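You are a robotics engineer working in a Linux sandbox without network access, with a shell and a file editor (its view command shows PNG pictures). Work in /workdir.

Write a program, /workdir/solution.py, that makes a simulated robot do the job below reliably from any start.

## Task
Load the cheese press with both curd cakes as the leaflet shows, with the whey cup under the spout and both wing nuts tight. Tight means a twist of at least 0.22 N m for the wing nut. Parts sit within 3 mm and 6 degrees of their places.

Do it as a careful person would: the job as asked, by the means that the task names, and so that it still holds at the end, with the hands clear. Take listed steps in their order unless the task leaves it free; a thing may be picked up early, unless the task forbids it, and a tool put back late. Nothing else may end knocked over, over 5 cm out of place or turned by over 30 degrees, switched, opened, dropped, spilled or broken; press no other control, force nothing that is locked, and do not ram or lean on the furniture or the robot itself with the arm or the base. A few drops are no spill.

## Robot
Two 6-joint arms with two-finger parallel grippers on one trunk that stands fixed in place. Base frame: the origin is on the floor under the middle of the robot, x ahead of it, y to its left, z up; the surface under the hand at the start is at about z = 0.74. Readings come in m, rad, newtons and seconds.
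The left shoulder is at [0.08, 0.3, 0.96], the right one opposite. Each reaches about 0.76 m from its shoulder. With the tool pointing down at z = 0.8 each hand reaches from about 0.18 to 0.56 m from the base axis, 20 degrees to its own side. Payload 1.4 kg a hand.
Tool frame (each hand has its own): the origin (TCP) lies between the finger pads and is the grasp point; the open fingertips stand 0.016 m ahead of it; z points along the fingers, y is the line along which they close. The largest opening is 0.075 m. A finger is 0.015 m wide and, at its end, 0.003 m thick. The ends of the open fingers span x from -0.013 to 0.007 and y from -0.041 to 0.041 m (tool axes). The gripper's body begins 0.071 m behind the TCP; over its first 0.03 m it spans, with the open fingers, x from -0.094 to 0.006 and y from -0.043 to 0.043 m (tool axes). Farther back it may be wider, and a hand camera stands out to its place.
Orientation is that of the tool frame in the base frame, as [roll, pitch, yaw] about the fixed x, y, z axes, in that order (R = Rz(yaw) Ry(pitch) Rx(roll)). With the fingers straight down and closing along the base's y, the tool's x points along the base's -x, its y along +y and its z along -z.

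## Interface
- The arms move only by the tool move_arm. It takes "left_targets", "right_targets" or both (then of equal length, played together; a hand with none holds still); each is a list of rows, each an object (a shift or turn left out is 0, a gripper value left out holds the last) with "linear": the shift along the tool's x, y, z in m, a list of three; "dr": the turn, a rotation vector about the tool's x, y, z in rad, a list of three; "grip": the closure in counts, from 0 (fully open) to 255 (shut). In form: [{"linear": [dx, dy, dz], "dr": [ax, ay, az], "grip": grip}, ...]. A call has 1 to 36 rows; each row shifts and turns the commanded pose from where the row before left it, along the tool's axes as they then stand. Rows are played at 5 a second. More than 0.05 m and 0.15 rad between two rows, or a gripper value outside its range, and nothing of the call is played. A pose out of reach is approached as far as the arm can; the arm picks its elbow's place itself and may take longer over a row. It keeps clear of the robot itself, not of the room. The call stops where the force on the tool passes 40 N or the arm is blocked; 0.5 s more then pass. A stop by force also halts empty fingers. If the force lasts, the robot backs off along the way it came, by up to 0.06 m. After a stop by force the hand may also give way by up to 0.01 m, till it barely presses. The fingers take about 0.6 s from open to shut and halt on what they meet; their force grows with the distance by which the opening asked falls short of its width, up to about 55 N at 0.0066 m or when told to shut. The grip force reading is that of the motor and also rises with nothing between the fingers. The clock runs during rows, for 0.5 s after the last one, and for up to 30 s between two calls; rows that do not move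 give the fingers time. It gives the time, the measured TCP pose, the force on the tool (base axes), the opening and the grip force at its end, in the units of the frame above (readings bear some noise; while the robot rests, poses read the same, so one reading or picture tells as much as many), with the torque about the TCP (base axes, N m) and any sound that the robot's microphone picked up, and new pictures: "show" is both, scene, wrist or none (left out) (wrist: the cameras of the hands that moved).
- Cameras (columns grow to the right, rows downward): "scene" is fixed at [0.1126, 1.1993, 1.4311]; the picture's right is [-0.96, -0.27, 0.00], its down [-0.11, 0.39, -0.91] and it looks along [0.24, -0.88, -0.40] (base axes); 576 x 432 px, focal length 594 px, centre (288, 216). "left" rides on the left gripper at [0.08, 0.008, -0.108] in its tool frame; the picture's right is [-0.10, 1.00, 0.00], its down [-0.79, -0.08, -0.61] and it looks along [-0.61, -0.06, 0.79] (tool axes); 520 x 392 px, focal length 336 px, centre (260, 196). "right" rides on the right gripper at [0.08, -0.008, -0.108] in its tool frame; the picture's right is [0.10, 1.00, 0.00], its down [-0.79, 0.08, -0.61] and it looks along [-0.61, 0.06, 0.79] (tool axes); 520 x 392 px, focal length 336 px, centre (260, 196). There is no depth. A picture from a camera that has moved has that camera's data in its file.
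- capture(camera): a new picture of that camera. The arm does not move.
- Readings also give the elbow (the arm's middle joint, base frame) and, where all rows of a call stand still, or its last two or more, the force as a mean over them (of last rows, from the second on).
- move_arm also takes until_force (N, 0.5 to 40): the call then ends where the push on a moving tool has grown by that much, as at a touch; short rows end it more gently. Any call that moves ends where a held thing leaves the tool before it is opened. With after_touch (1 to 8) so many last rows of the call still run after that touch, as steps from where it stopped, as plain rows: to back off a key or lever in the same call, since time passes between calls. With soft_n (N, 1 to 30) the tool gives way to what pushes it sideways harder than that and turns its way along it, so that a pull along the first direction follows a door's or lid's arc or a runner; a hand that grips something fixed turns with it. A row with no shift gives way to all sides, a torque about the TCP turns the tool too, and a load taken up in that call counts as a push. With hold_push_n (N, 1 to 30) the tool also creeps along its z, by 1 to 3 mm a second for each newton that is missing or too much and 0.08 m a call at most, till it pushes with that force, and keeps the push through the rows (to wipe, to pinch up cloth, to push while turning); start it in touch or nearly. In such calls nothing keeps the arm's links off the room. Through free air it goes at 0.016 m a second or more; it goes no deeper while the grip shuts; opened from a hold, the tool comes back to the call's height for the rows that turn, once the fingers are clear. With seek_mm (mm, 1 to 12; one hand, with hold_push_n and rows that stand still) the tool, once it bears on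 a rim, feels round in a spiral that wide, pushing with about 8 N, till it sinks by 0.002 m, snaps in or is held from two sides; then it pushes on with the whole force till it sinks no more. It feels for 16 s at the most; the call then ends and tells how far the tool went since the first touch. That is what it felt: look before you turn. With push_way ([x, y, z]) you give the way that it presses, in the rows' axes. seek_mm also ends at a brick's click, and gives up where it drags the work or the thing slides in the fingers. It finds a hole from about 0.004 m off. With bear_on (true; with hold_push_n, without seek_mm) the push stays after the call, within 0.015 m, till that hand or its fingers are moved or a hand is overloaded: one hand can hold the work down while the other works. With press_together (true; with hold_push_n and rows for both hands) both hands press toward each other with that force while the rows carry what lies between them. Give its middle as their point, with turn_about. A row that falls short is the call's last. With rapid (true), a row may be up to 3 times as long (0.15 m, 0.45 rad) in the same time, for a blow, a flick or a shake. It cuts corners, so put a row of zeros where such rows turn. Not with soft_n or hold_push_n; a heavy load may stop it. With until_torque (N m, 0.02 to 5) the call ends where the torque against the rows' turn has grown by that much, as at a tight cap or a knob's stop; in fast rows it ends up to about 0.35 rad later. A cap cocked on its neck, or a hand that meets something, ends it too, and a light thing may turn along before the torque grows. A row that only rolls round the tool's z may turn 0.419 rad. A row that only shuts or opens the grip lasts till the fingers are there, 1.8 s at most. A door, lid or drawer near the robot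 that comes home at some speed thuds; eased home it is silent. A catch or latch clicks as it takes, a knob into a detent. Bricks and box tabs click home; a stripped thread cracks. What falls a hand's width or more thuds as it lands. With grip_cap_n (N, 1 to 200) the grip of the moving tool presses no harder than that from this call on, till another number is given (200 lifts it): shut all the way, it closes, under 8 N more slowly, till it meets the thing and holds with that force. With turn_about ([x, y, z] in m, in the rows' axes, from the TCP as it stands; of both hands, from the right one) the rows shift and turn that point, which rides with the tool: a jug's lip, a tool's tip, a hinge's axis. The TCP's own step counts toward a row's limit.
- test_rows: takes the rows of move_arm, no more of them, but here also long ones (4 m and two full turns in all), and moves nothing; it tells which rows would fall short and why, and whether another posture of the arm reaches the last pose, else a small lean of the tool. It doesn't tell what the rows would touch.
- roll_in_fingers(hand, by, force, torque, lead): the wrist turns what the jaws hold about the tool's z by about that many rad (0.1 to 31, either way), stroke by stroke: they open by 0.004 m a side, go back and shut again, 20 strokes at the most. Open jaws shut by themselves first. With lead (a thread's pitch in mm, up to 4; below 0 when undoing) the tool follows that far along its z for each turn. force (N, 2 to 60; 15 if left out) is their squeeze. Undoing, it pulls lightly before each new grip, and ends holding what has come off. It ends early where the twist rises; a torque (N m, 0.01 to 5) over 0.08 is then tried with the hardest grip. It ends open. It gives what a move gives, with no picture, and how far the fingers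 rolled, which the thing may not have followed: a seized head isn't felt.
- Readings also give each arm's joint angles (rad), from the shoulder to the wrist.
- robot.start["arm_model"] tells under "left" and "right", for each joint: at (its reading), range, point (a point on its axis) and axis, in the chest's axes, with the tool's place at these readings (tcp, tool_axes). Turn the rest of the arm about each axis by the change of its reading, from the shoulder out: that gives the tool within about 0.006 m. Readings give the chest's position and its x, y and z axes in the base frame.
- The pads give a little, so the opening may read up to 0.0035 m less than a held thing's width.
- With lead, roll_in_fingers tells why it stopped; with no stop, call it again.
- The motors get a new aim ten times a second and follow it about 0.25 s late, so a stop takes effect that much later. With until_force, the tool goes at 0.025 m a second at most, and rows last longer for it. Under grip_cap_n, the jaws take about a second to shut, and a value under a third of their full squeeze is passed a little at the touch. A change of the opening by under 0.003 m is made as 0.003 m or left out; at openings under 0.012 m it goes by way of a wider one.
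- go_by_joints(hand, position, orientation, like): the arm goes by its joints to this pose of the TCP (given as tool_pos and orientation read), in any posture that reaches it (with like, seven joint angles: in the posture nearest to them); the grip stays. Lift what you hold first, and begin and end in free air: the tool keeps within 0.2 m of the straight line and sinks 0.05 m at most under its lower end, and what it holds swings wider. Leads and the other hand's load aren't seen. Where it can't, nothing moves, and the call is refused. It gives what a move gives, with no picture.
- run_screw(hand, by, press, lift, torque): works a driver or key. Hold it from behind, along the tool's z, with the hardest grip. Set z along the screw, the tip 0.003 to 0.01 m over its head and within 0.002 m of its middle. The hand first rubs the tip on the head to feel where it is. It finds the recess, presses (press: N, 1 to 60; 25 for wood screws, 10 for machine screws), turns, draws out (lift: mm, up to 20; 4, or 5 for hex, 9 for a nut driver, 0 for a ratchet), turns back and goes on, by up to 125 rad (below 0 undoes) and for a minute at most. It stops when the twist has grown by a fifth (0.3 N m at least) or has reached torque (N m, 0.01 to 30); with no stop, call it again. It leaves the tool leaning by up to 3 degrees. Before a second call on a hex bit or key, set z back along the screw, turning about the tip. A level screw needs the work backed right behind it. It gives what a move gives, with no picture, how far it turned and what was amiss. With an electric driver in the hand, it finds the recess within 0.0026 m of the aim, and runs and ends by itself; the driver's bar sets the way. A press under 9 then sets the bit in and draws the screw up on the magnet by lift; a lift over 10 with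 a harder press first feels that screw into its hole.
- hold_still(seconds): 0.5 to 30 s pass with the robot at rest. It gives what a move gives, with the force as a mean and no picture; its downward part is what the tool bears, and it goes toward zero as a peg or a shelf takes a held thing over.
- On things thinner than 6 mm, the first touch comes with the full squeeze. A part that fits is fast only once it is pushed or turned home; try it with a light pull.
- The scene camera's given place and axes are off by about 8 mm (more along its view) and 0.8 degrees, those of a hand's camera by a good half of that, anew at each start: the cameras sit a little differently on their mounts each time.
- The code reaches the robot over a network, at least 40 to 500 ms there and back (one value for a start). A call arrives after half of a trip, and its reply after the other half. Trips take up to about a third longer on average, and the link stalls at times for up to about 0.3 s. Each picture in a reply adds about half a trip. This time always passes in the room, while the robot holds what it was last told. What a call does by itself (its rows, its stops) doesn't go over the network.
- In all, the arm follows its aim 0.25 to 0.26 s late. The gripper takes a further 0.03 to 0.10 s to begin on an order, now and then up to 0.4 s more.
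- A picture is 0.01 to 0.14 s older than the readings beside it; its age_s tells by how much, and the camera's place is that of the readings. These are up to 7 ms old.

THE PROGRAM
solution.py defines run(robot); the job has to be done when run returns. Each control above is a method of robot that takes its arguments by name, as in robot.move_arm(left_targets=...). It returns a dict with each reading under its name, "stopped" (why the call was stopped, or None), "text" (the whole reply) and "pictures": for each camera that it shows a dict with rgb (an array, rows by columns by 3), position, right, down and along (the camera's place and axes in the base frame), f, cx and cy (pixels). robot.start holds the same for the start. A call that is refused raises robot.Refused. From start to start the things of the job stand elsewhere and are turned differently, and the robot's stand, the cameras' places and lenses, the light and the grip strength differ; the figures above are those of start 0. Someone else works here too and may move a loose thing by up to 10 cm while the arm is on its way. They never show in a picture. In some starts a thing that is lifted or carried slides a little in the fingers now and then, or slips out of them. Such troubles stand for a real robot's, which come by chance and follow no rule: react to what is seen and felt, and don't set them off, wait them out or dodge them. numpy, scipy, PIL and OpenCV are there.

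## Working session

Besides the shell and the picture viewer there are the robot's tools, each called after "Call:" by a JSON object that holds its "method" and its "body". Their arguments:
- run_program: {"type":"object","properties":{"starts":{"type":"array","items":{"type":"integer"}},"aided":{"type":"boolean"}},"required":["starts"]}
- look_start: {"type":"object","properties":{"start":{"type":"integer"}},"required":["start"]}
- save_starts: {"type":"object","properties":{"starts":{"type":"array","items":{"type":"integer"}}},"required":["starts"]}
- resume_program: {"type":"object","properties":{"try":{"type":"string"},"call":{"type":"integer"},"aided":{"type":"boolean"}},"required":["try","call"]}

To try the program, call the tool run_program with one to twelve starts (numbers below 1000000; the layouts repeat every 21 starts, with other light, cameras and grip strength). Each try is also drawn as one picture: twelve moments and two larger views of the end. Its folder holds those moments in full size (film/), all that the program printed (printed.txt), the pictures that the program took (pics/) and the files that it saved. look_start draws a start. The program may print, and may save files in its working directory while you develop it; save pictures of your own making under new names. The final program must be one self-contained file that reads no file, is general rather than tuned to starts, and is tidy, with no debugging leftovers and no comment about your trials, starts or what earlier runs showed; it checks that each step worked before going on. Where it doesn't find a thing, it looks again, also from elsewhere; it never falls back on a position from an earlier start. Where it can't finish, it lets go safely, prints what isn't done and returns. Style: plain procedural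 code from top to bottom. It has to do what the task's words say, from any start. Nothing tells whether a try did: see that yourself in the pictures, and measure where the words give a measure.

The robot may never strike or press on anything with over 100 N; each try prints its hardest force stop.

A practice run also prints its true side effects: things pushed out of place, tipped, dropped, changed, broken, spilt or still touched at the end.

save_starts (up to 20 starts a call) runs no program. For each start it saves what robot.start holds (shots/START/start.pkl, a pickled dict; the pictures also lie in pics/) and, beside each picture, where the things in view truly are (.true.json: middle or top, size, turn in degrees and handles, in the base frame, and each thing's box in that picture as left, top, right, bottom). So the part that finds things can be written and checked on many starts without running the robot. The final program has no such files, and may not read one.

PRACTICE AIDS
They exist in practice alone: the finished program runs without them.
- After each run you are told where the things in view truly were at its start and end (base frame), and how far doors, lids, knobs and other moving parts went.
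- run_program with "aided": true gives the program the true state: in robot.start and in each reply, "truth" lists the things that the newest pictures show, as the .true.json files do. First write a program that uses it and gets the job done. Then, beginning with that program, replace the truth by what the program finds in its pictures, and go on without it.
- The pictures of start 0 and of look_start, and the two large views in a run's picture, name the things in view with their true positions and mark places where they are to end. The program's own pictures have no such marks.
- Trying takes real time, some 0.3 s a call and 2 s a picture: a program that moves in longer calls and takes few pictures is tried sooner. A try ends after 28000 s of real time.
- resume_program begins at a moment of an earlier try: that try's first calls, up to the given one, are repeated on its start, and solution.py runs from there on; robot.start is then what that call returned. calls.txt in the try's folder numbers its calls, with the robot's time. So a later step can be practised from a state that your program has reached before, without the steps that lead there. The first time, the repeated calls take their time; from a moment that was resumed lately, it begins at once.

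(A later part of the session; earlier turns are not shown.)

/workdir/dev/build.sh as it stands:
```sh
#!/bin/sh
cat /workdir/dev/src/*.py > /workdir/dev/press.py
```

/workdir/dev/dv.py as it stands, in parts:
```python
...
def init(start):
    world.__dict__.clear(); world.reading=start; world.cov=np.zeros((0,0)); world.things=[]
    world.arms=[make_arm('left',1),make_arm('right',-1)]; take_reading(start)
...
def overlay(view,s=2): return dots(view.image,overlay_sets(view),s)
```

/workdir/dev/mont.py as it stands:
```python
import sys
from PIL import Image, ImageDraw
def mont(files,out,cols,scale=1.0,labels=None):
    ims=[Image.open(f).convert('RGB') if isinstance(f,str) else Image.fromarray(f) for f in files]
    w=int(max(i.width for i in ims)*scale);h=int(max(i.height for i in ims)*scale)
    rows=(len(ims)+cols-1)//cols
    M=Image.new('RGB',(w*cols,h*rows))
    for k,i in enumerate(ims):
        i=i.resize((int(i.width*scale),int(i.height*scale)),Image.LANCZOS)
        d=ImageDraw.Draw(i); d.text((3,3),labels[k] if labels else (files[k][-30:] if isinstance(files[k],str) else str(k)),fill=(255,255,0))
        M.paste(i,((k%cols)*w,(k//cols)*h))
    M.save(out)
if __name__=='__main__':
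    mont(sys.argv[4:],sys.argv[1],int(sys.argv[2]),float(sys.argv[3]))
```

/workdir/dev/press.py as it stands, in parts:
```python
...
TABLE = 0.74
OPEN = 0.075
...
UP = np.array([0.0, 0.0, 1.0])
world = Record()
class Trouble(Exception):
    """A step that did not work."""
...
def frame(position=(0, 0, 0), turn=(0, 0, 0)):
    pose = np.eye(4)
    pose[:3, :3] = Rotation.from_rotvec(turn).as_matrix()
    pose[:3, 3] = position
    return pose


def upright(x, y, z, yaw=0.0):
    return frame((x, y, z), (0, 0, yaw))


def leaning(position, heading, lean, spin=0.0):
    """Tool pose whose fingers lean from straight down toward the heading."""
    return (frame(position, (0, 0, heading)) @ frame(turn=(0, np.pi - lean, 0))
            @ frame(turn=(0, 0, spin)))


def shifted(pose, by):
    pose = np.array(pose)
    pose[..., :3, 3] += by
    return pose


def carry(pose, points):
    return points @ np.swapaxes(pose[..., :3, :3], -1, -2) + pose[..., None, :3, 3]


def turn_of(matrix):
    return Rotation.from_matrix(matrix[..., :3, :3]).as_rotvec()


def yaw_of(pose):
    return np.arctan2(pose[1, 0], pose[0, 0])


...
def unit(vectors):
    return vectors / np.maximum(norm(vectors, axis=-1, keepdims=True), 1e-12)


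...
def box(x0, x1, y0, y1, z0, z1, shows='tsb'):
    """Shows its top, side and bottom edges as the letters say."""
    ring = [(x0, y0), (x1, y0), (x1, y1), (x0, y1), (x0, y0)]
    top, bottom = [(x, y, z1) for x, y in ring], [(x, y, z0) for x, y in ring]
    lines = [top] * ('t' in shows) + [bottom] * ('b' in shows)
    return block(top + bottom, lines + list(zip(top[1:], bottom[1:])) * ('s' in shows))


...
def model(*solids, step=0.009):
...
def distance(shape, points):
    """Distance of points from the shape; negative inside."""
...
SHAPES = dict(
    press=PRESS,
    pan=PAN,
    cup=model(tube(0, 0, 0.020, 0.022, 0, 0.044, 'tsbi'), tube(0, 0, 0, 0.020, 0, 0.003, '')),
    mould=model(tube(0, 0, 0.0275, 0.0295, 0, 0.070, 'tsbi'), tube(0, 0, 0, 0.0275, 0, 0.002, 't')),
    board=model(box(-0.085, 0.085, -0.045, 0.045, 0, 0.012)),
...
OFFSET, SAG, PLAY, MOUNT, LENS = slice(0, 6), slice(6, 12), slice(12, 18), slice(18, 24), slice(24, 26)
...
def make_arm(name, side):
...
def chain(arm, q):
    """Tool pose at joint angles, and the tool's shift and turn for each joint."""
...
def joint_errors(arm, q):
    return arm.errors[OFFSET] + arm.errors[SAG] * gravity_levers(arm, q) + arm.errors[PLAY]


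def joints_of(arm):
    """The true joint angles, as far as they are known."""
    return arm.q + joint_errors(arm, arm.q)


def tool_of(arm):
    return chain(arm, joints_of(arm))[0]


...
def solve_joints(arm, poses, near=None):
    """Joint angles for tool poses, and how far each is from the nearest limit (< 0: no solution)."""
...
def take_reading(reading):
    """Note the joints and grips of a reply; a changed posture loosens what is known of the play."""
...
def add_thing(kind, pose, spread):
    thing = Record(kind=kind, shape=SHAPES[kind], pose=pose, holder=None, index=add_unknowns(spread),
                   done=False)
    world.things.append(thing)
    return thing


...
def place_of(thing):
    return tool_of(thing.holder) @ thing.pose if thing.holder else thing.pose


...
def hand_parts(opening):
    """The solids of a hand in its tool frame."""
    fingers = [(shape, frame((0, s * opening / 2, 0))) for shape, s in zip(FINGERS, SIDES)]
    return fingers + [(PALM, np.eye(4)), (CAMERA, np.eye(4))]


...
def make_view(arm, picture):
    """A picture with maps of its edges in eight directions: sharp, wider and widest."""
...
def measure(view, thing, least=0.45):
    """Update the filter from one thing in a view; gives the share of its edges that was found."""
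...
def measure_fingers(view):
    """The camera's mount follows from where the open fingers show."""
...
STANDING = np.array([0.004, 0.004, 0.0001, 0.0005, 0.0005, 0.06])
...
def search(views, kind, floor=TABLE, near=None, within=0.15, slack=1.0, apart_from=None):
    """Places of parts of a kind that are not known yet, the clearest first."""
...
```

View /workdir/dev/m.png

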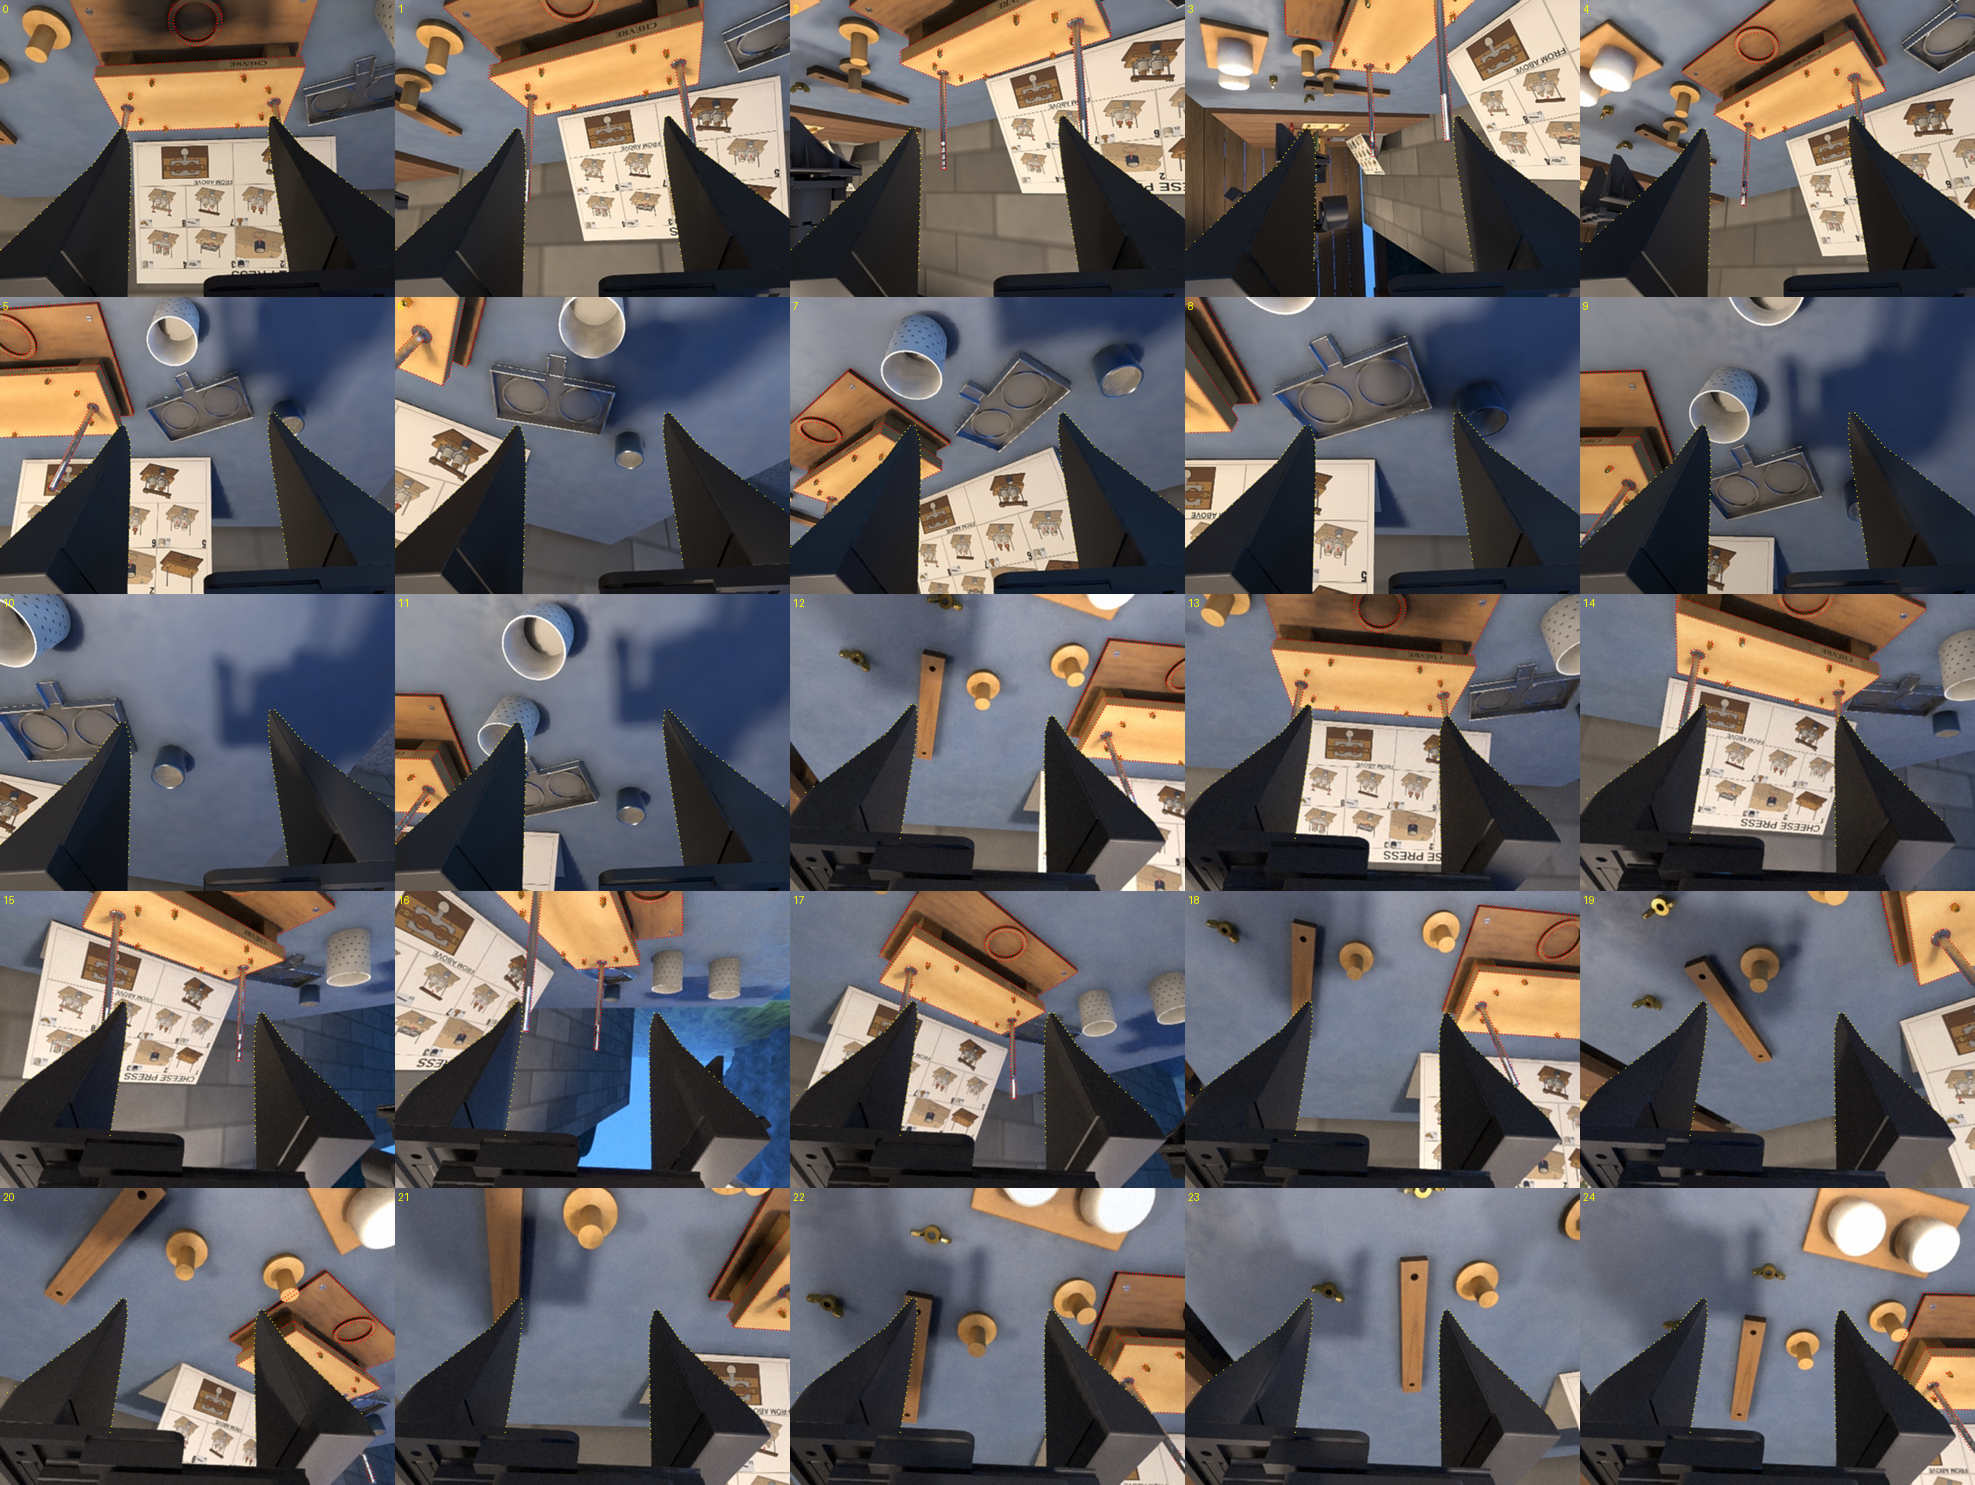

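```bash
cd /workdir/dev/src; cat > 50_motion.py <<'E'
# ---------------------------------------------------------------- moving

def play(arm, aims, grip=None, **options):
    """Send joint aims as rows, in as many calls as it takes."""
    rows = []
    for aim in aims:
        ends = chain(arm, np.array([arm.aim, aim]))[0]
        whole = inv(ends[0]) @ ends[1]
        parts = int(max(norm(whole[:3, 3]) / 0.047, norm(turn_of(whole)) / 0.14)) + 1
        poses = chain(arm, np.linspace(arm.aim, aim, parts + 1))[0]
        rows += [dict(linear=step[:3, 3].tolist(), dr=turn_of(step).tolist()) for step in inv(poses[:-1]) @ poses[1:]]
        arm.aim = aim
    if grip is not None:
        rows[0]['grip'] = grip
    for part in np.array_split(rows, (len(rows) + 35) // 36):
        take_reading(world.robot.move_arm(**{arm.name + '_targets': list(part)}, **options))
        if world.reading['stopped']:
            arm.aim = arm.q
            raise Trouble(f"the {arm.name} arm was stopped: {world.reading['stopped']}")


def follow(arm, path, step=0.025, free=True, **options):
    """Go through true joint angles.  Each aim leads by the friction of the joints that move,
    and the last one lets them rest; what is missed in free air improves that lead."""
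    goals = [arm.q] + [q - joint_errors(arm, q) for q in path]
    aims, way = [], np.zeros(6)
    for start, end in zip(goals, goals[1:]):
        before, way = way, np.where(np.abs(end - start) > 0.0006, np.sign(end - start), 0)
        if (way != before).any():
            aims.append(start + arm.bias + 0.75 * way * arm.slack)
        ends = chain(arm, np.array([start, end]))[0]
        whole = inv(ends[0]) @ ends[1]
        count = int(max(norm(whole[:3, 3]), 0.25 * norm(turn_of(whole))) / step) + 1
        aims += list(np.linspace(start, end, count + 1)[1:] + arm.bias + way * arm.slack)
    play(arm, aims + aims[-1:] * 2 + [goals[-1] + arm.bias], **options)
    miss = goals[-1] - arm.q
    if free:
        if np.abs(miss).max() > 0.06:
            raise Trouble(f'the {arm.name} arm did not get to where it was sent')
        arm.bias += 0.4 * miss * np.abs(way)
        arm.slack = np.clip(arm.slack + 0.25 * miss * way, 0.003, 0.045)


def straight(arm, pose):
    """Joint angles along the straight way of the tool to a pose."""
    now = tool_of(arm)
    shift, turn = pose[:3, 3] - now[:3, 3], turn_of(pose @ inv(now))
    count = int(max(norm(shift), 0.2 * norm(turn)) / 0.02) + 1
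    poses = [frame(now[:3, 3] + part * shift, part * turn) @ shifted(now, -now[:3, 3])
             for part in np.arange(1, count + 1) / count]
    path, room = solve_joints(arm, poses, joints_of(arm))
    if room.min() < -0.5:
        raise Trouble(f'the {arm.name} arm cannot reach that far')
    return path


def slide(arm, shift, step=0.012, **options):
    follow(arm, straight(arm, shifted(tool_of(arm), shift)), step, **options)


def settle(arm, goal, point, within, weights=(1, 1, 0.5, 0.05, 0.05, 0.03), tries=8):
    """Bring a frame that rides on the tool to its goal, with few joints and those that slip least."""
    for attempt in range(tries + 1):
        pose, rates = chain(arm, joints_of(arm))
        now = pose @ point
        miss = np.r_[goal[:3, 3] - now[:3, 3], turn_of(goal @ inv(now))] * weights
        if norm(miss) < within or attempt == tries:
            return norm(miss) < 2 * within
        rates[:3] += np.cross(rates[3:].T, now[:3, 3] - pose[:3, 3]).T
        rates *= np.array(weights)[:, None]
        choices = []
        for used in (np.arange(1, 64)[:, None] >> np.arange(6)) & 1:
            part = rates * used
            change = np.linalg.solve(part.T @ part + 1e-5 * np.eye(6), part.T @ miss)
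            choices.append((norm(part @ change - miss) ** 2 + (0.0016 * norm(part)) ** 2, change))
        follow(arm, [joints_of(arm) + min(choices, key=lambda choice: choice[0])[1]], 0.012)


def set_grip(arm, opening, force=200):
    count = int(np.clip(round(255 * (1 - opening / OPEN)), 0, 255))
    play(arm, [arm.aim] * 3, count, grip_cap_n=force)


# ---------------------------------------------------------------- keeping clear

SHELF = model(box(-0.15, 0.19, -0.42, 0.42, TABLE, 0.88, ''), step=0.1)
ROOM = 0.03


def hand_skin(opening):
    return np.vstack([carry(at, shape.skin) for shape, at in hand_parts(opening)])


def moving_skin(arm):
    load = [carry(arm.held.pose, arm.held.shape.skin)] if arm.held else []
    return np.vstack([hand_skin(arm.opening)] + load)


def obstacles(arm, *apart_from):
    """What an arm may run into, as shapes with their poses."""
    found = [(t.shape, place_of(t)) for t in world.things if t is not arm.held and all(t is not a for a in apart_from)]
    for other in world.arms:
        if other is not arm:
            found += [(shape, tool_of(other) @ at) for shape, at in hand_parts(other.opening)]
    return found + [(SHELF, np.eye(4))]


def clearance(poses, skin, around):
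    """For each tool pose, the gap between the skin and the table or the obstacles, up to ROOM."""
    points = carry(poses, skin)
    gap = np.minimum(points[..., 2].min(1) - TABLE, ROOM)
    for shape, at in around:
        corners = carry(at, np.stack(np.meshgrid(*zip(shape.low, shape.high)), -1).reshape(-1, 3))
        which, point = np.nonzero(((points > corners.min(0) - ROOM) & (points < corners.max(0) + ROOM)).all(2))
        np.minimum.at(gap, which, distance(shape, carry(inv(at), points[which, point])))
    return gap


def plan_route(arm, goal, margin):
    """Shortest clear way to joint angles, through places above and short of both ends."""
    ends = np.array([joints_of(arm), goal])
    anchors = chain(arm, np.linspace(*ends, 3))[0]
    places = []
    for anchor in anchors:
        inward = unit((arm.base - anchor[:3, 3]) * (1, 1, 0))
        places += [shifted(anchor, up * UP + back * inward) for up in (0, 0.04, 0.09, 0.15, 0.22)
                   for back in (0, 0.05, 0.11, 0.18) if up or back]
    nodes, room = solve_joints(arm, places)
    nodes = np.vstack([ends, nodes[room > 0]])
    skin, around = moving_skin(arm), obstacles(arm)
    marks = carry(chain(arm, nodes)[0], np.array([(0, 0, 0), (0.1, 0, -0.1), (-0.05, 0.1, -0.1)]))
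    lengths = norm(marks[:, None] - marks, axis=3).max(2)
    at_ends = clearance(anchors[::2], skin, around)

    def clear(a, b):
        poses = chain(arm, np.linspace(nodes[a], nodes[b], int(lengths[a, b] / 0.012) + 2))[0]
        away = norm(poses[:, None, :3, 3] - anchors[::2, :3, 3], axis=2)
        wanted = np.minimum((at_ends - 0.002 + 0.15 * away).min(1), margin)
        return all((clearance(poses[k::3], skin, around) > wanted[k::3]).all() for k in (2, 1, 0) if k < len(poses))

    queue, reached = [(0.0, 0.0, [0])], set()
    while queue:
        _, cost, route = heapq.heappop(queue)
        node = route[-1]
        if node in reached or (node and not clear(*route[-2:])):
            continue
        if node == 1:
            return nodes[route[1:]]
        reached.add(node)
        for onward in set(range(len(nodes))) - reached:
            total = cost + lengths[node, onward] + 0.04
            heapq.heappush(queue, (total + 1.3 * lengths[onward, 1], total, route + [onward]))
    return None


def travel(arm, pose):
    goal, room = solve_joints(arm, pose)
    if room[0] < -0.5:
        raise Trouble(f'the {arm.name} arm cannot reach that far')
    for margin in (0.022, 0.012):
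        route = plan_route(arm, goal[0], margin)
        if route is not None:
            return follow(arm, route)
    raise Trouble(f'the {arm.name} arm finds no clear way')


E
cat > 60_look.py <<'E'
# ---------------------------------------------------------------- looking

def take_view(arm):
    return make_view(arm, world.robot.capture(camera=arm.name)['pictures'][arm.name])


def look(arm):
    """Measure all that the hand's camera shows; gives the view, with each thing's share of edges."""
    view = take_view(arm)
    view.shares = {id(thing): measure(view, thing) for thing in world.things}
    return view


def around_shoulder(arm, bearing, reach, height, turn, lean, spin=0.0):
    """A tool pose by its place from the shoulder; angles count toward the robot's middle."""
    heading = -arm.side * bearing
    position = (arm.base[0] + reach * np.cos(heading), arm.base[1] + reach * np.sin(heading), height)
    return leaning(position, heading - arm.side * turn, lean, arm.side * spin)


PRESS_VIEWS = ((0.72, 0.40, 1.00, -0.45, 0.25), (0.62, 0.36, 0.98, 0.0, 0.15), (0.25, 0.40, 0.99, 0.75, 0.35),
               (0.75, 0.42, 0.96, -0.55, 0.7), (0.45, 0.37, 0.95, 0.1, 0.65, 0.3))
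TABLE_VIEWS = ((0.30, 0.24, 0.99, 0.0, 0.0), (0.15, 0.44, 0.97, -0.1, 0.2), (-0.25, 0.44, 0.97, 0.0, 0.2),
               (-0.45, 0.27, 0.98, 0.0, 0.0), (-0.05, 0.33, 0.98, 0.0, 0.05))
REST = (-0.05, 0.30, 0.98, 0.0, 0.3)


def survey():
    """Calibrate each arm on the press, and take pictures of the table."""
    views = []
    for arm in world.arms:
        measure_fingers(take_view(arm))
        slide(arm, 0.1 * UP, 0.025)
        for spot in PRESS_VIEWS + TABLE_VIEWS:
            follow(arm, solve_joints(arm, around_shoulder(arm, *spot))[0])
            views.append(take_view(arm))
            measure_fingers(views[-1])
            if not world.things:
                share, pose, _ = max(search(views[-1:], 'press', slack=4), default=(0, 0, 0), key=lambda f: f[0])
                if share > 0.65:
                    add_thing('press', pose, STANDING * (6, 6, 1, 1, 1, 1))
            if world.things:
                measure(views[-1], world.things[0], 0.65)
        follow(arm, solve_joints(arm, around_shoulder(arm, *REST))[0])
    return views


def begin(robot):
    world.robot, world.reading, world.cov, world.things = robot, robot.start, np.zeros((0, 0)), []
    world.arms = [make_arm('left', 1), make_arm('right', -1)]
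    take_reading(robot.start)


E
../build.sh; cd ..; cat >> dv.py <<'E'

# ---- logging robot
import os,json
class Logged:
    def __init__(s,robot,calls=0):
        s._r=robot;s.start=robot.start;s.Refused=robot.Refused;s.n=calls;s.log=[('start',{},s._slim(robot.start))];s.t0=time.time()
    def _slim(s,d):
        d=dict(d)
        if d.get('pictures'): d['pictures']={k:{**v,'rgb':np.asarray(v['rgb'],np.uint8)} for k,v in d['pictures'].items()}
        return d
    def __getattr__(s,name):
        f=getattr(s._r,name)
        def call(**kw):
            d=f(**kw);s.n+=1;s.log.append((name,kw,s._slim(d)))
            if d.get('truth'): world.truth=d['truth']
            return d
        return call
    def save(s,f='log.pkl'): pickle.dump(s.log,open(f,'wb'))
def say(*a):
    r=getattr(world,'robot',None)
    print(f"[{getattr(r,'n',0)} t={world.reading.get('time',0):.0f} w={time.time()-getattr(r,'t0',time.time()):.0f}]",*a,flush=True)
def checkpoint(name):
    pickle.dump(dict({k:v for k,v in world.__dict__.items() if k!='robot'},calls=world.robot.n),open(f'ck_{name}.pkl','wb'));say('CHECKPOINT',name)
def restore(robot,f):
    d=pickle.load(open(f,'rb'));world.__dict__.clear();world.__dict__.update(d);world.robot=Logged(robot,d['calls'])
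    for t in world.things: t.shape=SHAPES[t.kind]
def savepic(im,name):
    os.makedirs('ov',exist_ok=True);cv2.imwrite(f'ov/{world.robot.n:04d}_{name}.jpg',im[...,::-1],[1,90])
E
cat > t_views.py <<'E'
from dv import *
d=pickle.load(open('/workdir/shots/0/start.pkl','rb'));init(d)
for a in world.arms:
    t=time.time()
    q,room=solve_joints(a,[around_shoulder(a,*s) for s in PRESS_VIEWS+TABLE_VIEWS+(REST,)])
    print(time.time()-t);print(np.c_[q,room,chain(a,q)[0][:,:3,3]])
print(len(hand_skin(.05)),{k:len(v.skin) for k,v in SHAPES.items()})
add_thing('press',upright(.54,0,TABLE),STANDING)
a=world.arms[0];t=time.time()
q,room=solve_joints(a,leaning((.54,.04,.86),-.4,.6));print(room,plan_route(a,q[0],.022),time.time()-t)
E
python3 t_views.py
```

```text
0.0018732547760009766
[[ 0.72  0.46  1.16  1.29  1.68  0.44  0.18  0.36  0.04  1.  ]
 [ 0.62  0.37  1.37  1.25  1.57  0.    0.22  0.35  0.09  0.98]
 [ 0.22  0.39  1.31  1.19  1.33 -0.75  0.29  0.45  0.2   0.99]
 [ 0.86  0.19  1.79  0.57  1.98  0.53  0.9   0.37  0.01  0.96]
 [ 0.47 -0.03  2.07  0.45  1.52 -0.36  0.92  0.39  0.14  0.95]
 [ 0.3   0.04  1.74  1.36  1.57  0.    0.12  0.29  0.23  0.99]
 [ 0.15  0.69  0.92  1.33  1.59  0.1   0.14  0.49  0.23  0.97]
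 [-0.25  0.69  0.92  1.33  1.57  0.    0.14  0.49  0.41  0.97]
 [-0.45  0.16  1.65  1.33  1.57  0.    0.15  0.3   0.42  0.98]
 [-0.05  0.35  1.41  1.34  1.57  0.    0.14  0.39  0.32  0.98]
 [-0.05 -0.    1.82  1.03  1.57  0.    0.45  0.36  0.32  0.98]]
0.0016324520111083984
[[ 0.72  0.46  1.16  1.29  1.68  0.44  0.18  0.36 -0.04  1.  ]
 [ 0.62  0.37  1.37  1.25  1.57  0.    0.22  0.35 -0.09  0.98]
 [ 0.22  0.39  1.31  1.19  1.33 -0.75  0.29  0.45 -0.2   0.99]
 [ 0.86  0.19  1.79  0.57  1.98  0.53  0.9   0.37 -0.01  0.96]
 [ 0.47 -0.03  2.07  0.45  1.52 -0.36  0.92  0.39 -0.14  0.95]
 [ 0.3   0.04  1.74  1.36  1.57  0.    0.12  0.29 -0.23  0.99]
 [ 0.15  0.69  0.92  1.34  1.59  0.1   0.14  0.49 -0.23  0.97]
 [-0.25  0.69  0.92  1.33  1.57  0.    0.14  0.49 -0.41  0.97]
 [-0.45  0.16  1.65  1.33  1.57  0.    0.15  0.3  -0.42  0.98]
 [-0.05  0.35  1.41  1.34  1.57  0.    0.14  0.39 -0.32  0.98]
 [-0.05 -0.    1.82  1.03  1.57  0.    0.45  0.36 -0.31  0.98]]
1022 {'press': 3122, 'pan': 598, 'cup': 158, 'mould': 273, 'board': 426, 'cake': 279, 'follower': 141, 'bar': 370, 'nut': 61}
[0.85] None 1.1428446769714355
```

```bash
cd /workdir; cat > solution.py <<'E'
import sys; sys.path.insert(0,'/workdir/dev')
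from dv import *
def run(robot):
    try:
        begin(Logged(robot))
        f0=P.follow
        def follow(arm,path,*a,**k):
            f0(arm,path,*a,**k)
            say(arm.name,'follow',len(path),'miss',(path[-1]-joints_of(arm))*1e3,'bias',arm.bias*1e3,'slack',arm.slack*1e3)
        P.follow=follow
        views=survey()
        for v in views: savepic(overlay(v),'s%d'%views.index(v) if 0 else 's%d'%[id(x) for x in views].index(id(v)))
        for kind,n in (('board',1),('cake',2),('mould',2),('follower',2),('bar',1),('pan',1),('cup',1),('nut',2)):
            r=search(views,kind,TABLE+0.012*(kind=='cake'))
            say(kind,[(round(float(s),2),round(float(sc),2),(p[:2,3]*1e3).round().tolist(),round(np.degrees(yaw_of(p)))) for s,p,sc in r[:5]])
            for s,p,sc in sorted(r,key=lambda x:-x[0]*x[2]):
                if n and p[0,3]<.72 and all(t.kind!=kind or norm(t.pose[:2,3]-p[:2,3])>.03 for t in world.things): add_thing(kind,p,STANDING);n-=1
        checkpoint('found')
        seen=set()
        for t in world.things[2:]:
            if t.kind in seen and t.kind!='nut': continue
            seen.add(t.kind);arm=world.arms[int(t.pose[1,3]<0)]
            b=t.pose[:3,3]-arm.base;b=np.arctan2(b[1],b[0])
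            for turn,lean,up in ((0,.55,.05),(.6,.7,.04),(-.6,.7,.04))[:2+(t.kind in('nut','cake','cup'))]:
                pose=leaning(t.pose[:3,3]+UP*(t.shape.high[2]+up),b+turn,lean)
                if t.kind=='pan': pose=shifted(pose,t.pose[:3,0]*-.06)
                if t.kind=='bar': pose=shifted(pose,[-.08,0,0.01])
                while solve_joints(arm,pose)[1][0]<0 or clearance(pose[None],moving_skin(arm),obstacles(arm))[0]<.02:
                    pose=shifted(pose,[-.01,0,.005]) if pose[0,3]>.4 else shifted(pose,[0,0,.01])
                    if pose[2,3]>1: break
                try: travel(arm,pose)
                except Trouble as e: say(e,world.reading['text'][:200]);continue
                if turn==0:
                    say('settle',settle(arm,pose,np.eye(4),.0005),(tool_of(arm)-pose)[:3,3]*1e3)
                v=look(arm);say(t.kind,[(x.kind,round(float(v.shares[id(x)]),2)) for x in world.things if v.shares[id(x)] is not None],t.pose[:3,3]*1e3,arm.errors[PLAY]*1e3)
                savepic(overlay(v),t.kind)
        for a in world.arms: say(a.errors*1e3)
        say(world.things[0].pose[:3,3]*1e3,yaw_of(world.things[0].pose))
    finally:
        world.robot.save()
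E
```

```text
(no output)
```

Call:
{"method": "run_program", "body": {"starts": [1,2,14], "aided": true}}

```text
start 1: the program ran to its end; ended at 300 s after 129 calls; force stops 0; side effects: none; picture: runs/010_start1/film.png
truly, at the start (base frame, m): whey pan middle [0.627, 0.311, 0.749], turned -119.0 degrees; cheese mould middle [0.36, 0.304, 0.775], turned -90.0 degrees; curd cake middle [0.361, -0.185, 0.774], turned -66.0 degrees; wooden follower middle [0.617, -0.219, 0.767], turned -102.0 degrees; cheese mould middle [0.464, 0.199, 0.775], turned -83.0 degrees; curd cake middle [0.395, -0.262, 0.774], turned -66.0 degrees; wooden follower middle [0.529, -0.211, 0.767], turned -83.0 degrees; pressure bar middle [0.546, -0.385, 0.748], turned 10.0 degrees; whey cup middle [0.457, 0.439, 0.762], turned -113.0 degrees; wing nut middle [0.314, -0.457, 0.751], turned -97.0 degrees; wing nut middle [0.489, -0.465, 0.751], turned -101.0 degrees; curd board middle [0.378, -0.224, 0.746], turned -66.0 degrees
truly, at the end (base frame, m): whey pan middle [0.627, 0.311, 0.749], turned -119.0 degrees; cheese mould middle [0.36, 0.304, 0.775], turned -90.0 degrees; curd cake middle [0.361, -0.185, 0.774], turned -66.0 degrees; wooden follower middle [0.617, -0.219, 0.767], turned -102.0 degrees; cheese mould middle [0.464, 0.199, 0.775], turned -83.0 degrees; curd cake middle [0.395, -0.262, 0.774], turned -66.0 degrees; wooden follower middle [0.529, -0.211, 0.767], turned -83.0 degrees; pressure bar middle [0.546, -0.385, 0.748], turned 10.0 degrees; whey cup middle [0.457, 0.439, 0.762], turned -113.0 degrees; wing nut middle [0.314, -0.457, 0.751], turned -97.0 degrees; wing nut middle [0.489, -0.465, 0.751], turned -101.0 degrees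; curd board middle [0.378, -0.224, 0.746], turned -66.0 degrees
follow 1 miss [-0.99  5.78 -1.93 -3.46 -4.33  1.36] bias [ 0.09 -0.   -3.75  8.34 -3.04 -3.99] slack [ 9.21 23.97 17.29 19.29 19.4  13.67]
[118 t=278 w=229] right follow 1 miss [ 0.   -3.45  2.03 -6.72 -0.01  6.19] bias [ 0.09 -1.38 -3.75  5.71 -3.04 -1.51] slack [ 9.21 23.11 17.29 20.93 19.4  15.22]
[119 t=280 w=230] right follow 1 miss [ 0.   -2.67 -0.01  3.01 -0.01 -0.76] bias [ 0.09 -2.44 -3.75  6.97 -3.04 -1.81] slack [ 9.21 23.77 17.29 20.14 19.4  15.03]
[120 t=282 w=231] right follow 1 miss [-1.99  0.    0.    0.   -0.    1.29] bias [ 0.09 -2.44 -3.75  6.97 -3.04 -1.3 ] slack [ 9.21 23.77 17.29 20.14 19.4  14.7 ]
[121 t=284 w=232] right follow 1 miss [ 0.    0.    0.    0.    1.14 -0.  ] bias [ 0.09 -2.44 -3.75  6.97 -2.56 -1.3 ] slack [ 9.21 23.77 17.29 20.14 19.7  14.7 ]
[122 t=286 w=234] right follow 1 miss [ 0.    0.    0.    0.   -0.    0.18] bias [ 0.09 -2.44 -3.75  6.97 -2.56 -1.22] slack [ 9.21 23.77 17.29 20.14 19.7  14.66]
[123 t=287 w=235] right follow 1 miss [ 0.    0.    0.    0.   -0.   -0.81] bias [ 0.09 -2.44 -3.75  6.97 -2.56 -1.22] slack [ 9.21 23.77 17.29 20.14 19.7  14.66]
[124 t=289 w=236] right follow 1 miss [ 0.    0.    0.    0.   -0.    0.19] bias [ 0.09 -2.44 -3.75  6.97 -2.56 -1.15] slack [ 9.21 23.77 17.29 20.14 19.7  14.61]
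[124 t=289 w=236] settle True [ 0.3  -0.07 -0.87]
[125 t=289 w=237] nut [('bar', 1.0), ('nut', 0.56)] [ 479.38 -468.27  740.  ] [-0.44 -2.26  0.66  1.19 -3.14  1.18]
[126 t=293 w=239] right follow 1 miss [-5.15  1.16 -2.93 -6.99 -3.07 -6.26] bias [-1.87 -1.44 -5.05  3.96 -3.05 -3.92] slack [10.43 24.39 16.47 22.02 20.01 16.35]
[127 t=293 w=240] nut [('follower', 0.86), ('bar', 0.89), ('nut', 0.48)] [ 479.53 -468.16  740.01] [-1.81 -0.84  0.18 -0.01 -5.23  1.6 ]
[128 t=299 w=244] right follow 2 miss [ -3.99  -2.61   7.77 -10.74  -2.14   4.72] bias [-2.89 -2.22 -1.97 -0.28 -2.23 -2.55] slack [ 9.8  23.91 18.4  24.67 20.52 17.21]
[129 t=299 w=245] nut [('bar', 1.0), ('nut', 0.57)] [ 479.42 -468.17  740.02] [ 0.96  0.93  0.53 -0.03 -3.01  0.59]
[129 t=299 w=245] [  8.82   3.6    1.8   24.28   7.71 -22.36   0.   -11.04  17.96   7.99 -38.03   0.     0.68  -1.7   -0.95   0.34  -4.76   2.07  -2.03   0.03   5.5    0.31  -0.72   0.53
  -3.63  -1.84]
[129 t=299 w=245] [ -5.93  -0.3    1.63  39.59 -13.29 -47.86   0.     1.7   13.74  36.76 -19.36   0.     0.96   0.93   0.53  -0.03  -3.01   0.59   1.46   0.84  -0.11   3.59   1.43  -7.33
   0.2    2.34]
[129 t=299 w=245] [529.03  -1.31 740.08] -0.005805112200461416

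start 2: the program ran to its end; ended at 252 s after 129 calls; force stops 0; side effects: none; picture: runs/010_start2/film.png
truly, at the start (base frame, m): whey pan middle [0.562, 0.332, 0.749], turned -86.0 degrees; cheese mould middle [0.407, 0.36, 0.775], turned -56.0 degrees; curd cake middle [0.443, -0.141, 0.774], turned -81.0 degrees; wooden follower middle [0.634, -0.088, 0.767], turned -75.0 degrees; cheese mould middle [0.38, 0.223, 0.775], turned -72.0 degrees; curd cake middle [0.457, -0.224, 0.774], turned -81.0 degrees; wooden follower middle [0.643, -0.194, 0.767], turned -95.0 degrees; pressure bar middle [0.498, -0.339, 0.748], turned 9.0 degrees; whey cup middle [0.413, 0.462, 0.762], turned -69.0 degrees; wing nut middle [0.397, -0.458, 0.751], turned -81.0 degrees; wing nut middle [0.568, -0.456, 0.751], turned -85.0 degrees; curd board middle [0.45, -0.182, 0.746], turned -81.0 degrees
truly, at the end (base frame, m): whey pan middle [0.562, 0.332, 0.749], turned -86.0 degrees; cheese mould middle [0.407, 0.36, 0.775], turned -56.0 degrees; curd cake middle [0.443, -0.141, 0.774], turned -81.0 degrees; wooden follower middle [0.634, -0.088, 0.767], turned -75.0 degrees; cheese mould middle [0.38, 0.223, 0.775], turned -72.0 degrees; curd cake middle [0.457, -0.224, 0.774], turned -81.0 degrees; pressure bar middle [0.498, -0.339, 0.748], turned 9.0 degrees; whey cup middle [0.413, 0.462, 0.762], turned -69.0 degrees; wing nut middle [0.397, -0.458, 0.751], turned -81.0 degrees; wing nut middle [0.568, -0.456, 0.751], turned -85.0 degrees; curd board middle [0.45, -0.182, 0.746], turned -81.0 degrees
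7 t=232 w=204] right follow 1 miss [ 0.01 -1.98  0.12 -1.75 -2.6   2.37] bias [-1.2  -0.63 -4.69 -0.71 -1.4  -1.66] slack [ 9.87 28.02 20.81 24.92 23.82 14.3 ]
[118 t=234 w=205] right follow 1 miss [ 0.    0.   -0.03  5.56 -0.01 -0.15] bias [-1.2  -0.63 -4.69  1.55 -1.4  -1.73] slack [ 9.87 28.02 20.81 23.51 23.82 14.26]
[119 t=235 w=206] right follow 1 miss [ 1.01  0.    0.03 -3.43 -0.01  0.  ] bias [-1.2  -0.63 -4.69  0.19 -1.4  -1.73] slack [ 9.87 28.02 20.81 22.66 23.82 14.26]
[120 t=237 w=207] right follow 1 miss [ 0.01  0.   -0.02  3.61 -1.05  4.26] bias [-1.2  -0.63 -4.69  1.67 -1.79 -0.03] slack [ 9.87 28.02 20.81 21.74 24.06 13.2 ]
[121 t=239 w=208] right follow 1 miss [-0.99  0.    0.01  2.57 -0.01 -3.2 ] bias [-1.2  -0.63 -4.69  2.73 -1.79 -1.31] slack [ 9.87 28.02 20.81 22.4  24.06 12.39]
[122 t=240 w=209] right follow 1 miss [ 0.    0.    0.03 -4.36 -0.01  0.07] bias [-1.2  -0.63 -4.69  1.   -1.79 -1.29] slack [ 9.87 28.02 20.81 21.32 24.06 12.38]
[123 t=242 w=210] right follow 1 miss [ 0.    0.    0.   -4.31  0.    0.  ] bias [-1.2  -0.63 -4.69 -0.7  -1.79 -1.29] slack [ 9.87 28.02 20.81 22.39 24.06 12.38]
[124 t=244 w=211] right follow 1 miss [ 1.    0.    1.99 -4.32 -0.    0.  ] bias [-1.2  -0.63 -4.69 -2.4  -1.79 -1.29] slack [ 9.87 28.02 20.81 23.45 24.06 12.38]
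[124 t=244 w=211] settle True [-0.4  -0.46 -0.51]
[125 t=244 w=212] nut [('bar', 0.94), ('nut', 0.5)] [ 565.99 -459.61  739.99] [ 2.   -0.46  0.07  0.18 -3.28  1.69]
[126 t=247 w=214] right follow 1 miss [ 1.64  0.25 -0.58  5.85  1.55 -2.48] bias [-1.   -0.44 -4.91 -0.07 -0.42 -2.67] slack [ 9.74 28.14 20.68 21.99 23.21 13.24]
[127 t=247 w=214] nut [('follower', 0.57), ('bar', 0.9), ('nut', 0.43)] [ 566.03 -459.59  739.99] [ 0.65 -0.72 -0.42 -0.42 -4.36  1.55]
[128 t=252 w=217] right follow 2 miss [ 0.77  1.5  -0.78 -4.82 -3.02  3.8 ] bias [-0.9   0.38 -5.07 -1.84 -0.26 -1.63] slack [ 9.81 28.66 20.58 23.1  23.3  13.89]
[129 t=252 w=218] nut [('nut', 0.56)] [ 565.75 -459.68  739.99] [ 2.38  0.35 -0.18 -0.62 -3.02  1.08]
[129 t=252 w=218] [ 22.79   1.36  -7.78  -5.43  19.56 -90.74   0.     4.56   2.51  39.61 -22.68   0.    -0.25  -1.09   2.     2.9   -2.02   2.09  -1.79   0.52   6.04  10.59  -1.32   2.01
  -2.68  -2.49]
[129 t=252 w=218] [  1.61   1.33  -9.96  11.87  15.73 -17.61   0.    -1.2   36.48  41.84 -44.76   0.     2.38   0.35  -0.18  -0.62  -3.02   1.08   6.32   2.49  -2.83   6.36  -5.23  -0.52
   5.06   0.22]
[129 t=252 w=218] [537.36  47.17 740.03] -0.010701508652180936

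start 14: the program ran to its end; ended at 269 s after 143 calls; force stops 0; side effects: none; picture: runs/010_start14/film.png
truly, at the start (base frame, m): whey pan middle [0.63, 0.269, 0.749], turned -71.0 degrees; cheese mould middle [0.49, 0.312, 0.775], turned -107.0 degrees; curd cake middle [0.42, -0.209, 0.774], turned -80.0 degrees; wooden follower middle [0.677, -0.227, 0.767], turned -97.0 degrees; cheese mould middle [0.475, 0.188, 0.775], turned -98.0 degrees; curd cake middle [0.434, -0.292, 0.774], turned -80.0 degrees; wooden follower middle [0.543, -0.3, 0.767], turned -84.0 degrees; pressure bar middle [0.57, -0.392, 0.748], turned 5.0 degrees; whey cup middle [0.459, 0.396, 0.762], turned -71.0 degrees; wing nut middle [0.367, -0.471, 0.751], turned -54.0 degrees; wing nut middle [0.465, -0.469, 0.751], turned -52.0 degrees; curd board middle [0.427, -0.25, 0.746], turned -80.0 degrees
truly, at the end (base frame, m): whey pan middle [0.63, 0.269, 0.749], turned -71.0 degrees; cheese mould middle [0.49, 0.312, 0.775], turned -107.0 degrees; curd cake middle [0.42, -0.209, 0.774], turned -80.0 degrees; wooden follower middle [0.677, -0.227, 0.767], turned -97.0 degrees; cheese mould middle [0.475, 0.188, 0.775], turned -98.0 degrees; curd cake middle [0.434, -0.292, 0.774], turned -80.0 degrees; wooden follower middle [0.543, -0.3, 0.767], turned -84.0 degrees; pressure bar middle [0.57, -0.392, 0.748], turned 5.0 degrees; whey cup middle [0.459, 0.396, 0.762], turned -71.0 degrees; wing nut middle [0.367, -0.471, 0.751], turned -54.0 degrees; wing nut middle [0.465, -0.469, 0.751], turned -52.0 degrees; curd board middle [0.427, -0.25, 0.746], turned -80.0 degrees
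 ('nut', 0.61), ('nut', 0.68)] [ 389.57 -468.76  740.02] [ 1.33  1.05  0.6   0.19 -1.45 -0.73]
[132 t=252 w=215] right follow 1 miss [-0.45  6.52  2.07 10.   -2.22 -3.62] bias [-2.09 -3.38 -7.53  7.57 -1.3  -1.69] slack [ 9.84 24.59 17.18 19.9  21.12 17.55]
[133 t=253 w=216] right follow 1 miss [-1.98  0.29 -0.03 -4.91 -0.01 -0.  ] bias [-2.09 -3.37 -7.53  5.48 -1.3  -1.69] slack [ 9.84 24.59 17.18 18.59 21.12 17.55]
[134 t=255 w=217] right follow 1 miss [ 2.02 -0.    0.   -2.82 -2.06 -0.  ] bias [-2.09 -3.37 -7.53  4.22 -2.11 -1.69] slack [ 9.84 24.59 17.18 19.37 20.62 17.55]
[135 t=256 w=218] right follow 1 miss [ 2.02  0.    0.   -2.81  2.85  1.88] bias [-2.09 -3.37 -7.53  2.98 -0.96 -0.92] slack [ 9.84 24.59 17.18 20.15 19.9  17.07]
[136 t=258 w=219] right follow 1 miss [ 0.    0.    0.   -2.81 -1.88 -0.  ] bias [-2.09 -3.37 -7.53  1.73 -1.72 -0.92] slack [ 9.84 24.59 17.18 20.93 20.37 17.07]
[137 t=260 w=220] right follow 1 miss [ 0.   -0.01  0.01  2.18 -1.01 -0.62] bias [-2.09 -3.37 -7.53  2.48 -1.72 -1.16] slack [ 9.84 24.59 17.18 20.46 20.37 16.93]
[138 t=261 w=221] right follow 1 miss [ 0.    0.    2.01 -2.81  1.91 -0.61] bias [-2.09 -3.37 -7.53  1.24 -0.95 -1.39] slack [ 9.84 24.59 17.18 19.69 19.89 17.07]
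[138 t=261 w=221] settle True [0.2  0.24 0.52]
[139 t=261 w=221] nut [('bar', 0.98), ('nut', 0.63)] [ 488.2  -465.14  740.  ] [ 2.24 -0.27  1.99  1.34 -2.94 -3.41]
[140 t=264 w=223] right follow 1 miss [ 1.91  0.23  3.68  5.48 -2.96 -4.34] bias [-1.85 -3.28 -6.51  3.01 -1.46 -2.33] slack [ 9.69 24.65 17.82 18.58 20.21 17.66]
[141 t=264 w=224] nut [('press', 0.83), ('board', 0.81), ('follower', 0.86), ('follower', 0.89), ('bar', 0.86), ('nut', 0.64)] [ 488.15 -465.05  740.  ] [-0.49 -0.26  1.35  1.97 -2.27 -0.62]
[142 t=269 w=227] right follow 2 miss [ 1.13  0.96  2.69 -1.9   0.6   1.25] bias [-1.24 -2.89 -5.82  1.51 -0.5  -1.63] slack [10.07 24.9  18.25 19.52 20.81 18.1 ]
[143 t=269 w=228] nut [('bar', 1.0), ('nut', 0.73)] [ 488.11 -465.08  740.  ] [-0.24 -0.53 -0.5   0.35 -0.59 -1.76]
[143 t=269 w=228] [-21.02  -5.13  -6.39 -19.04 -20.52 -34.71   0.     9.78  18.01  15.59 -48.9    0.     1.05  -2.51   0.31   0.63  -7.44   1.96  -0.26   2.36  -0.84   0.69   4.08  -1.78
   1.99  -0.81]
[143 t=269 w=228] [ 28.25 -10.39  -8.27 -62.48  23.29 -34.37   0.    22.22  -7.09  44.17 -31.73   0.    -0.24  -0.53  -0.5    0.35  -0.59  -1.76   3.83  -1.7    3.6   -2.32  -3.93   3.42
   4.51   5.22]
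[143 t=269 w=228] [598.78   8.91 740.06] 0.01949923731965325
```

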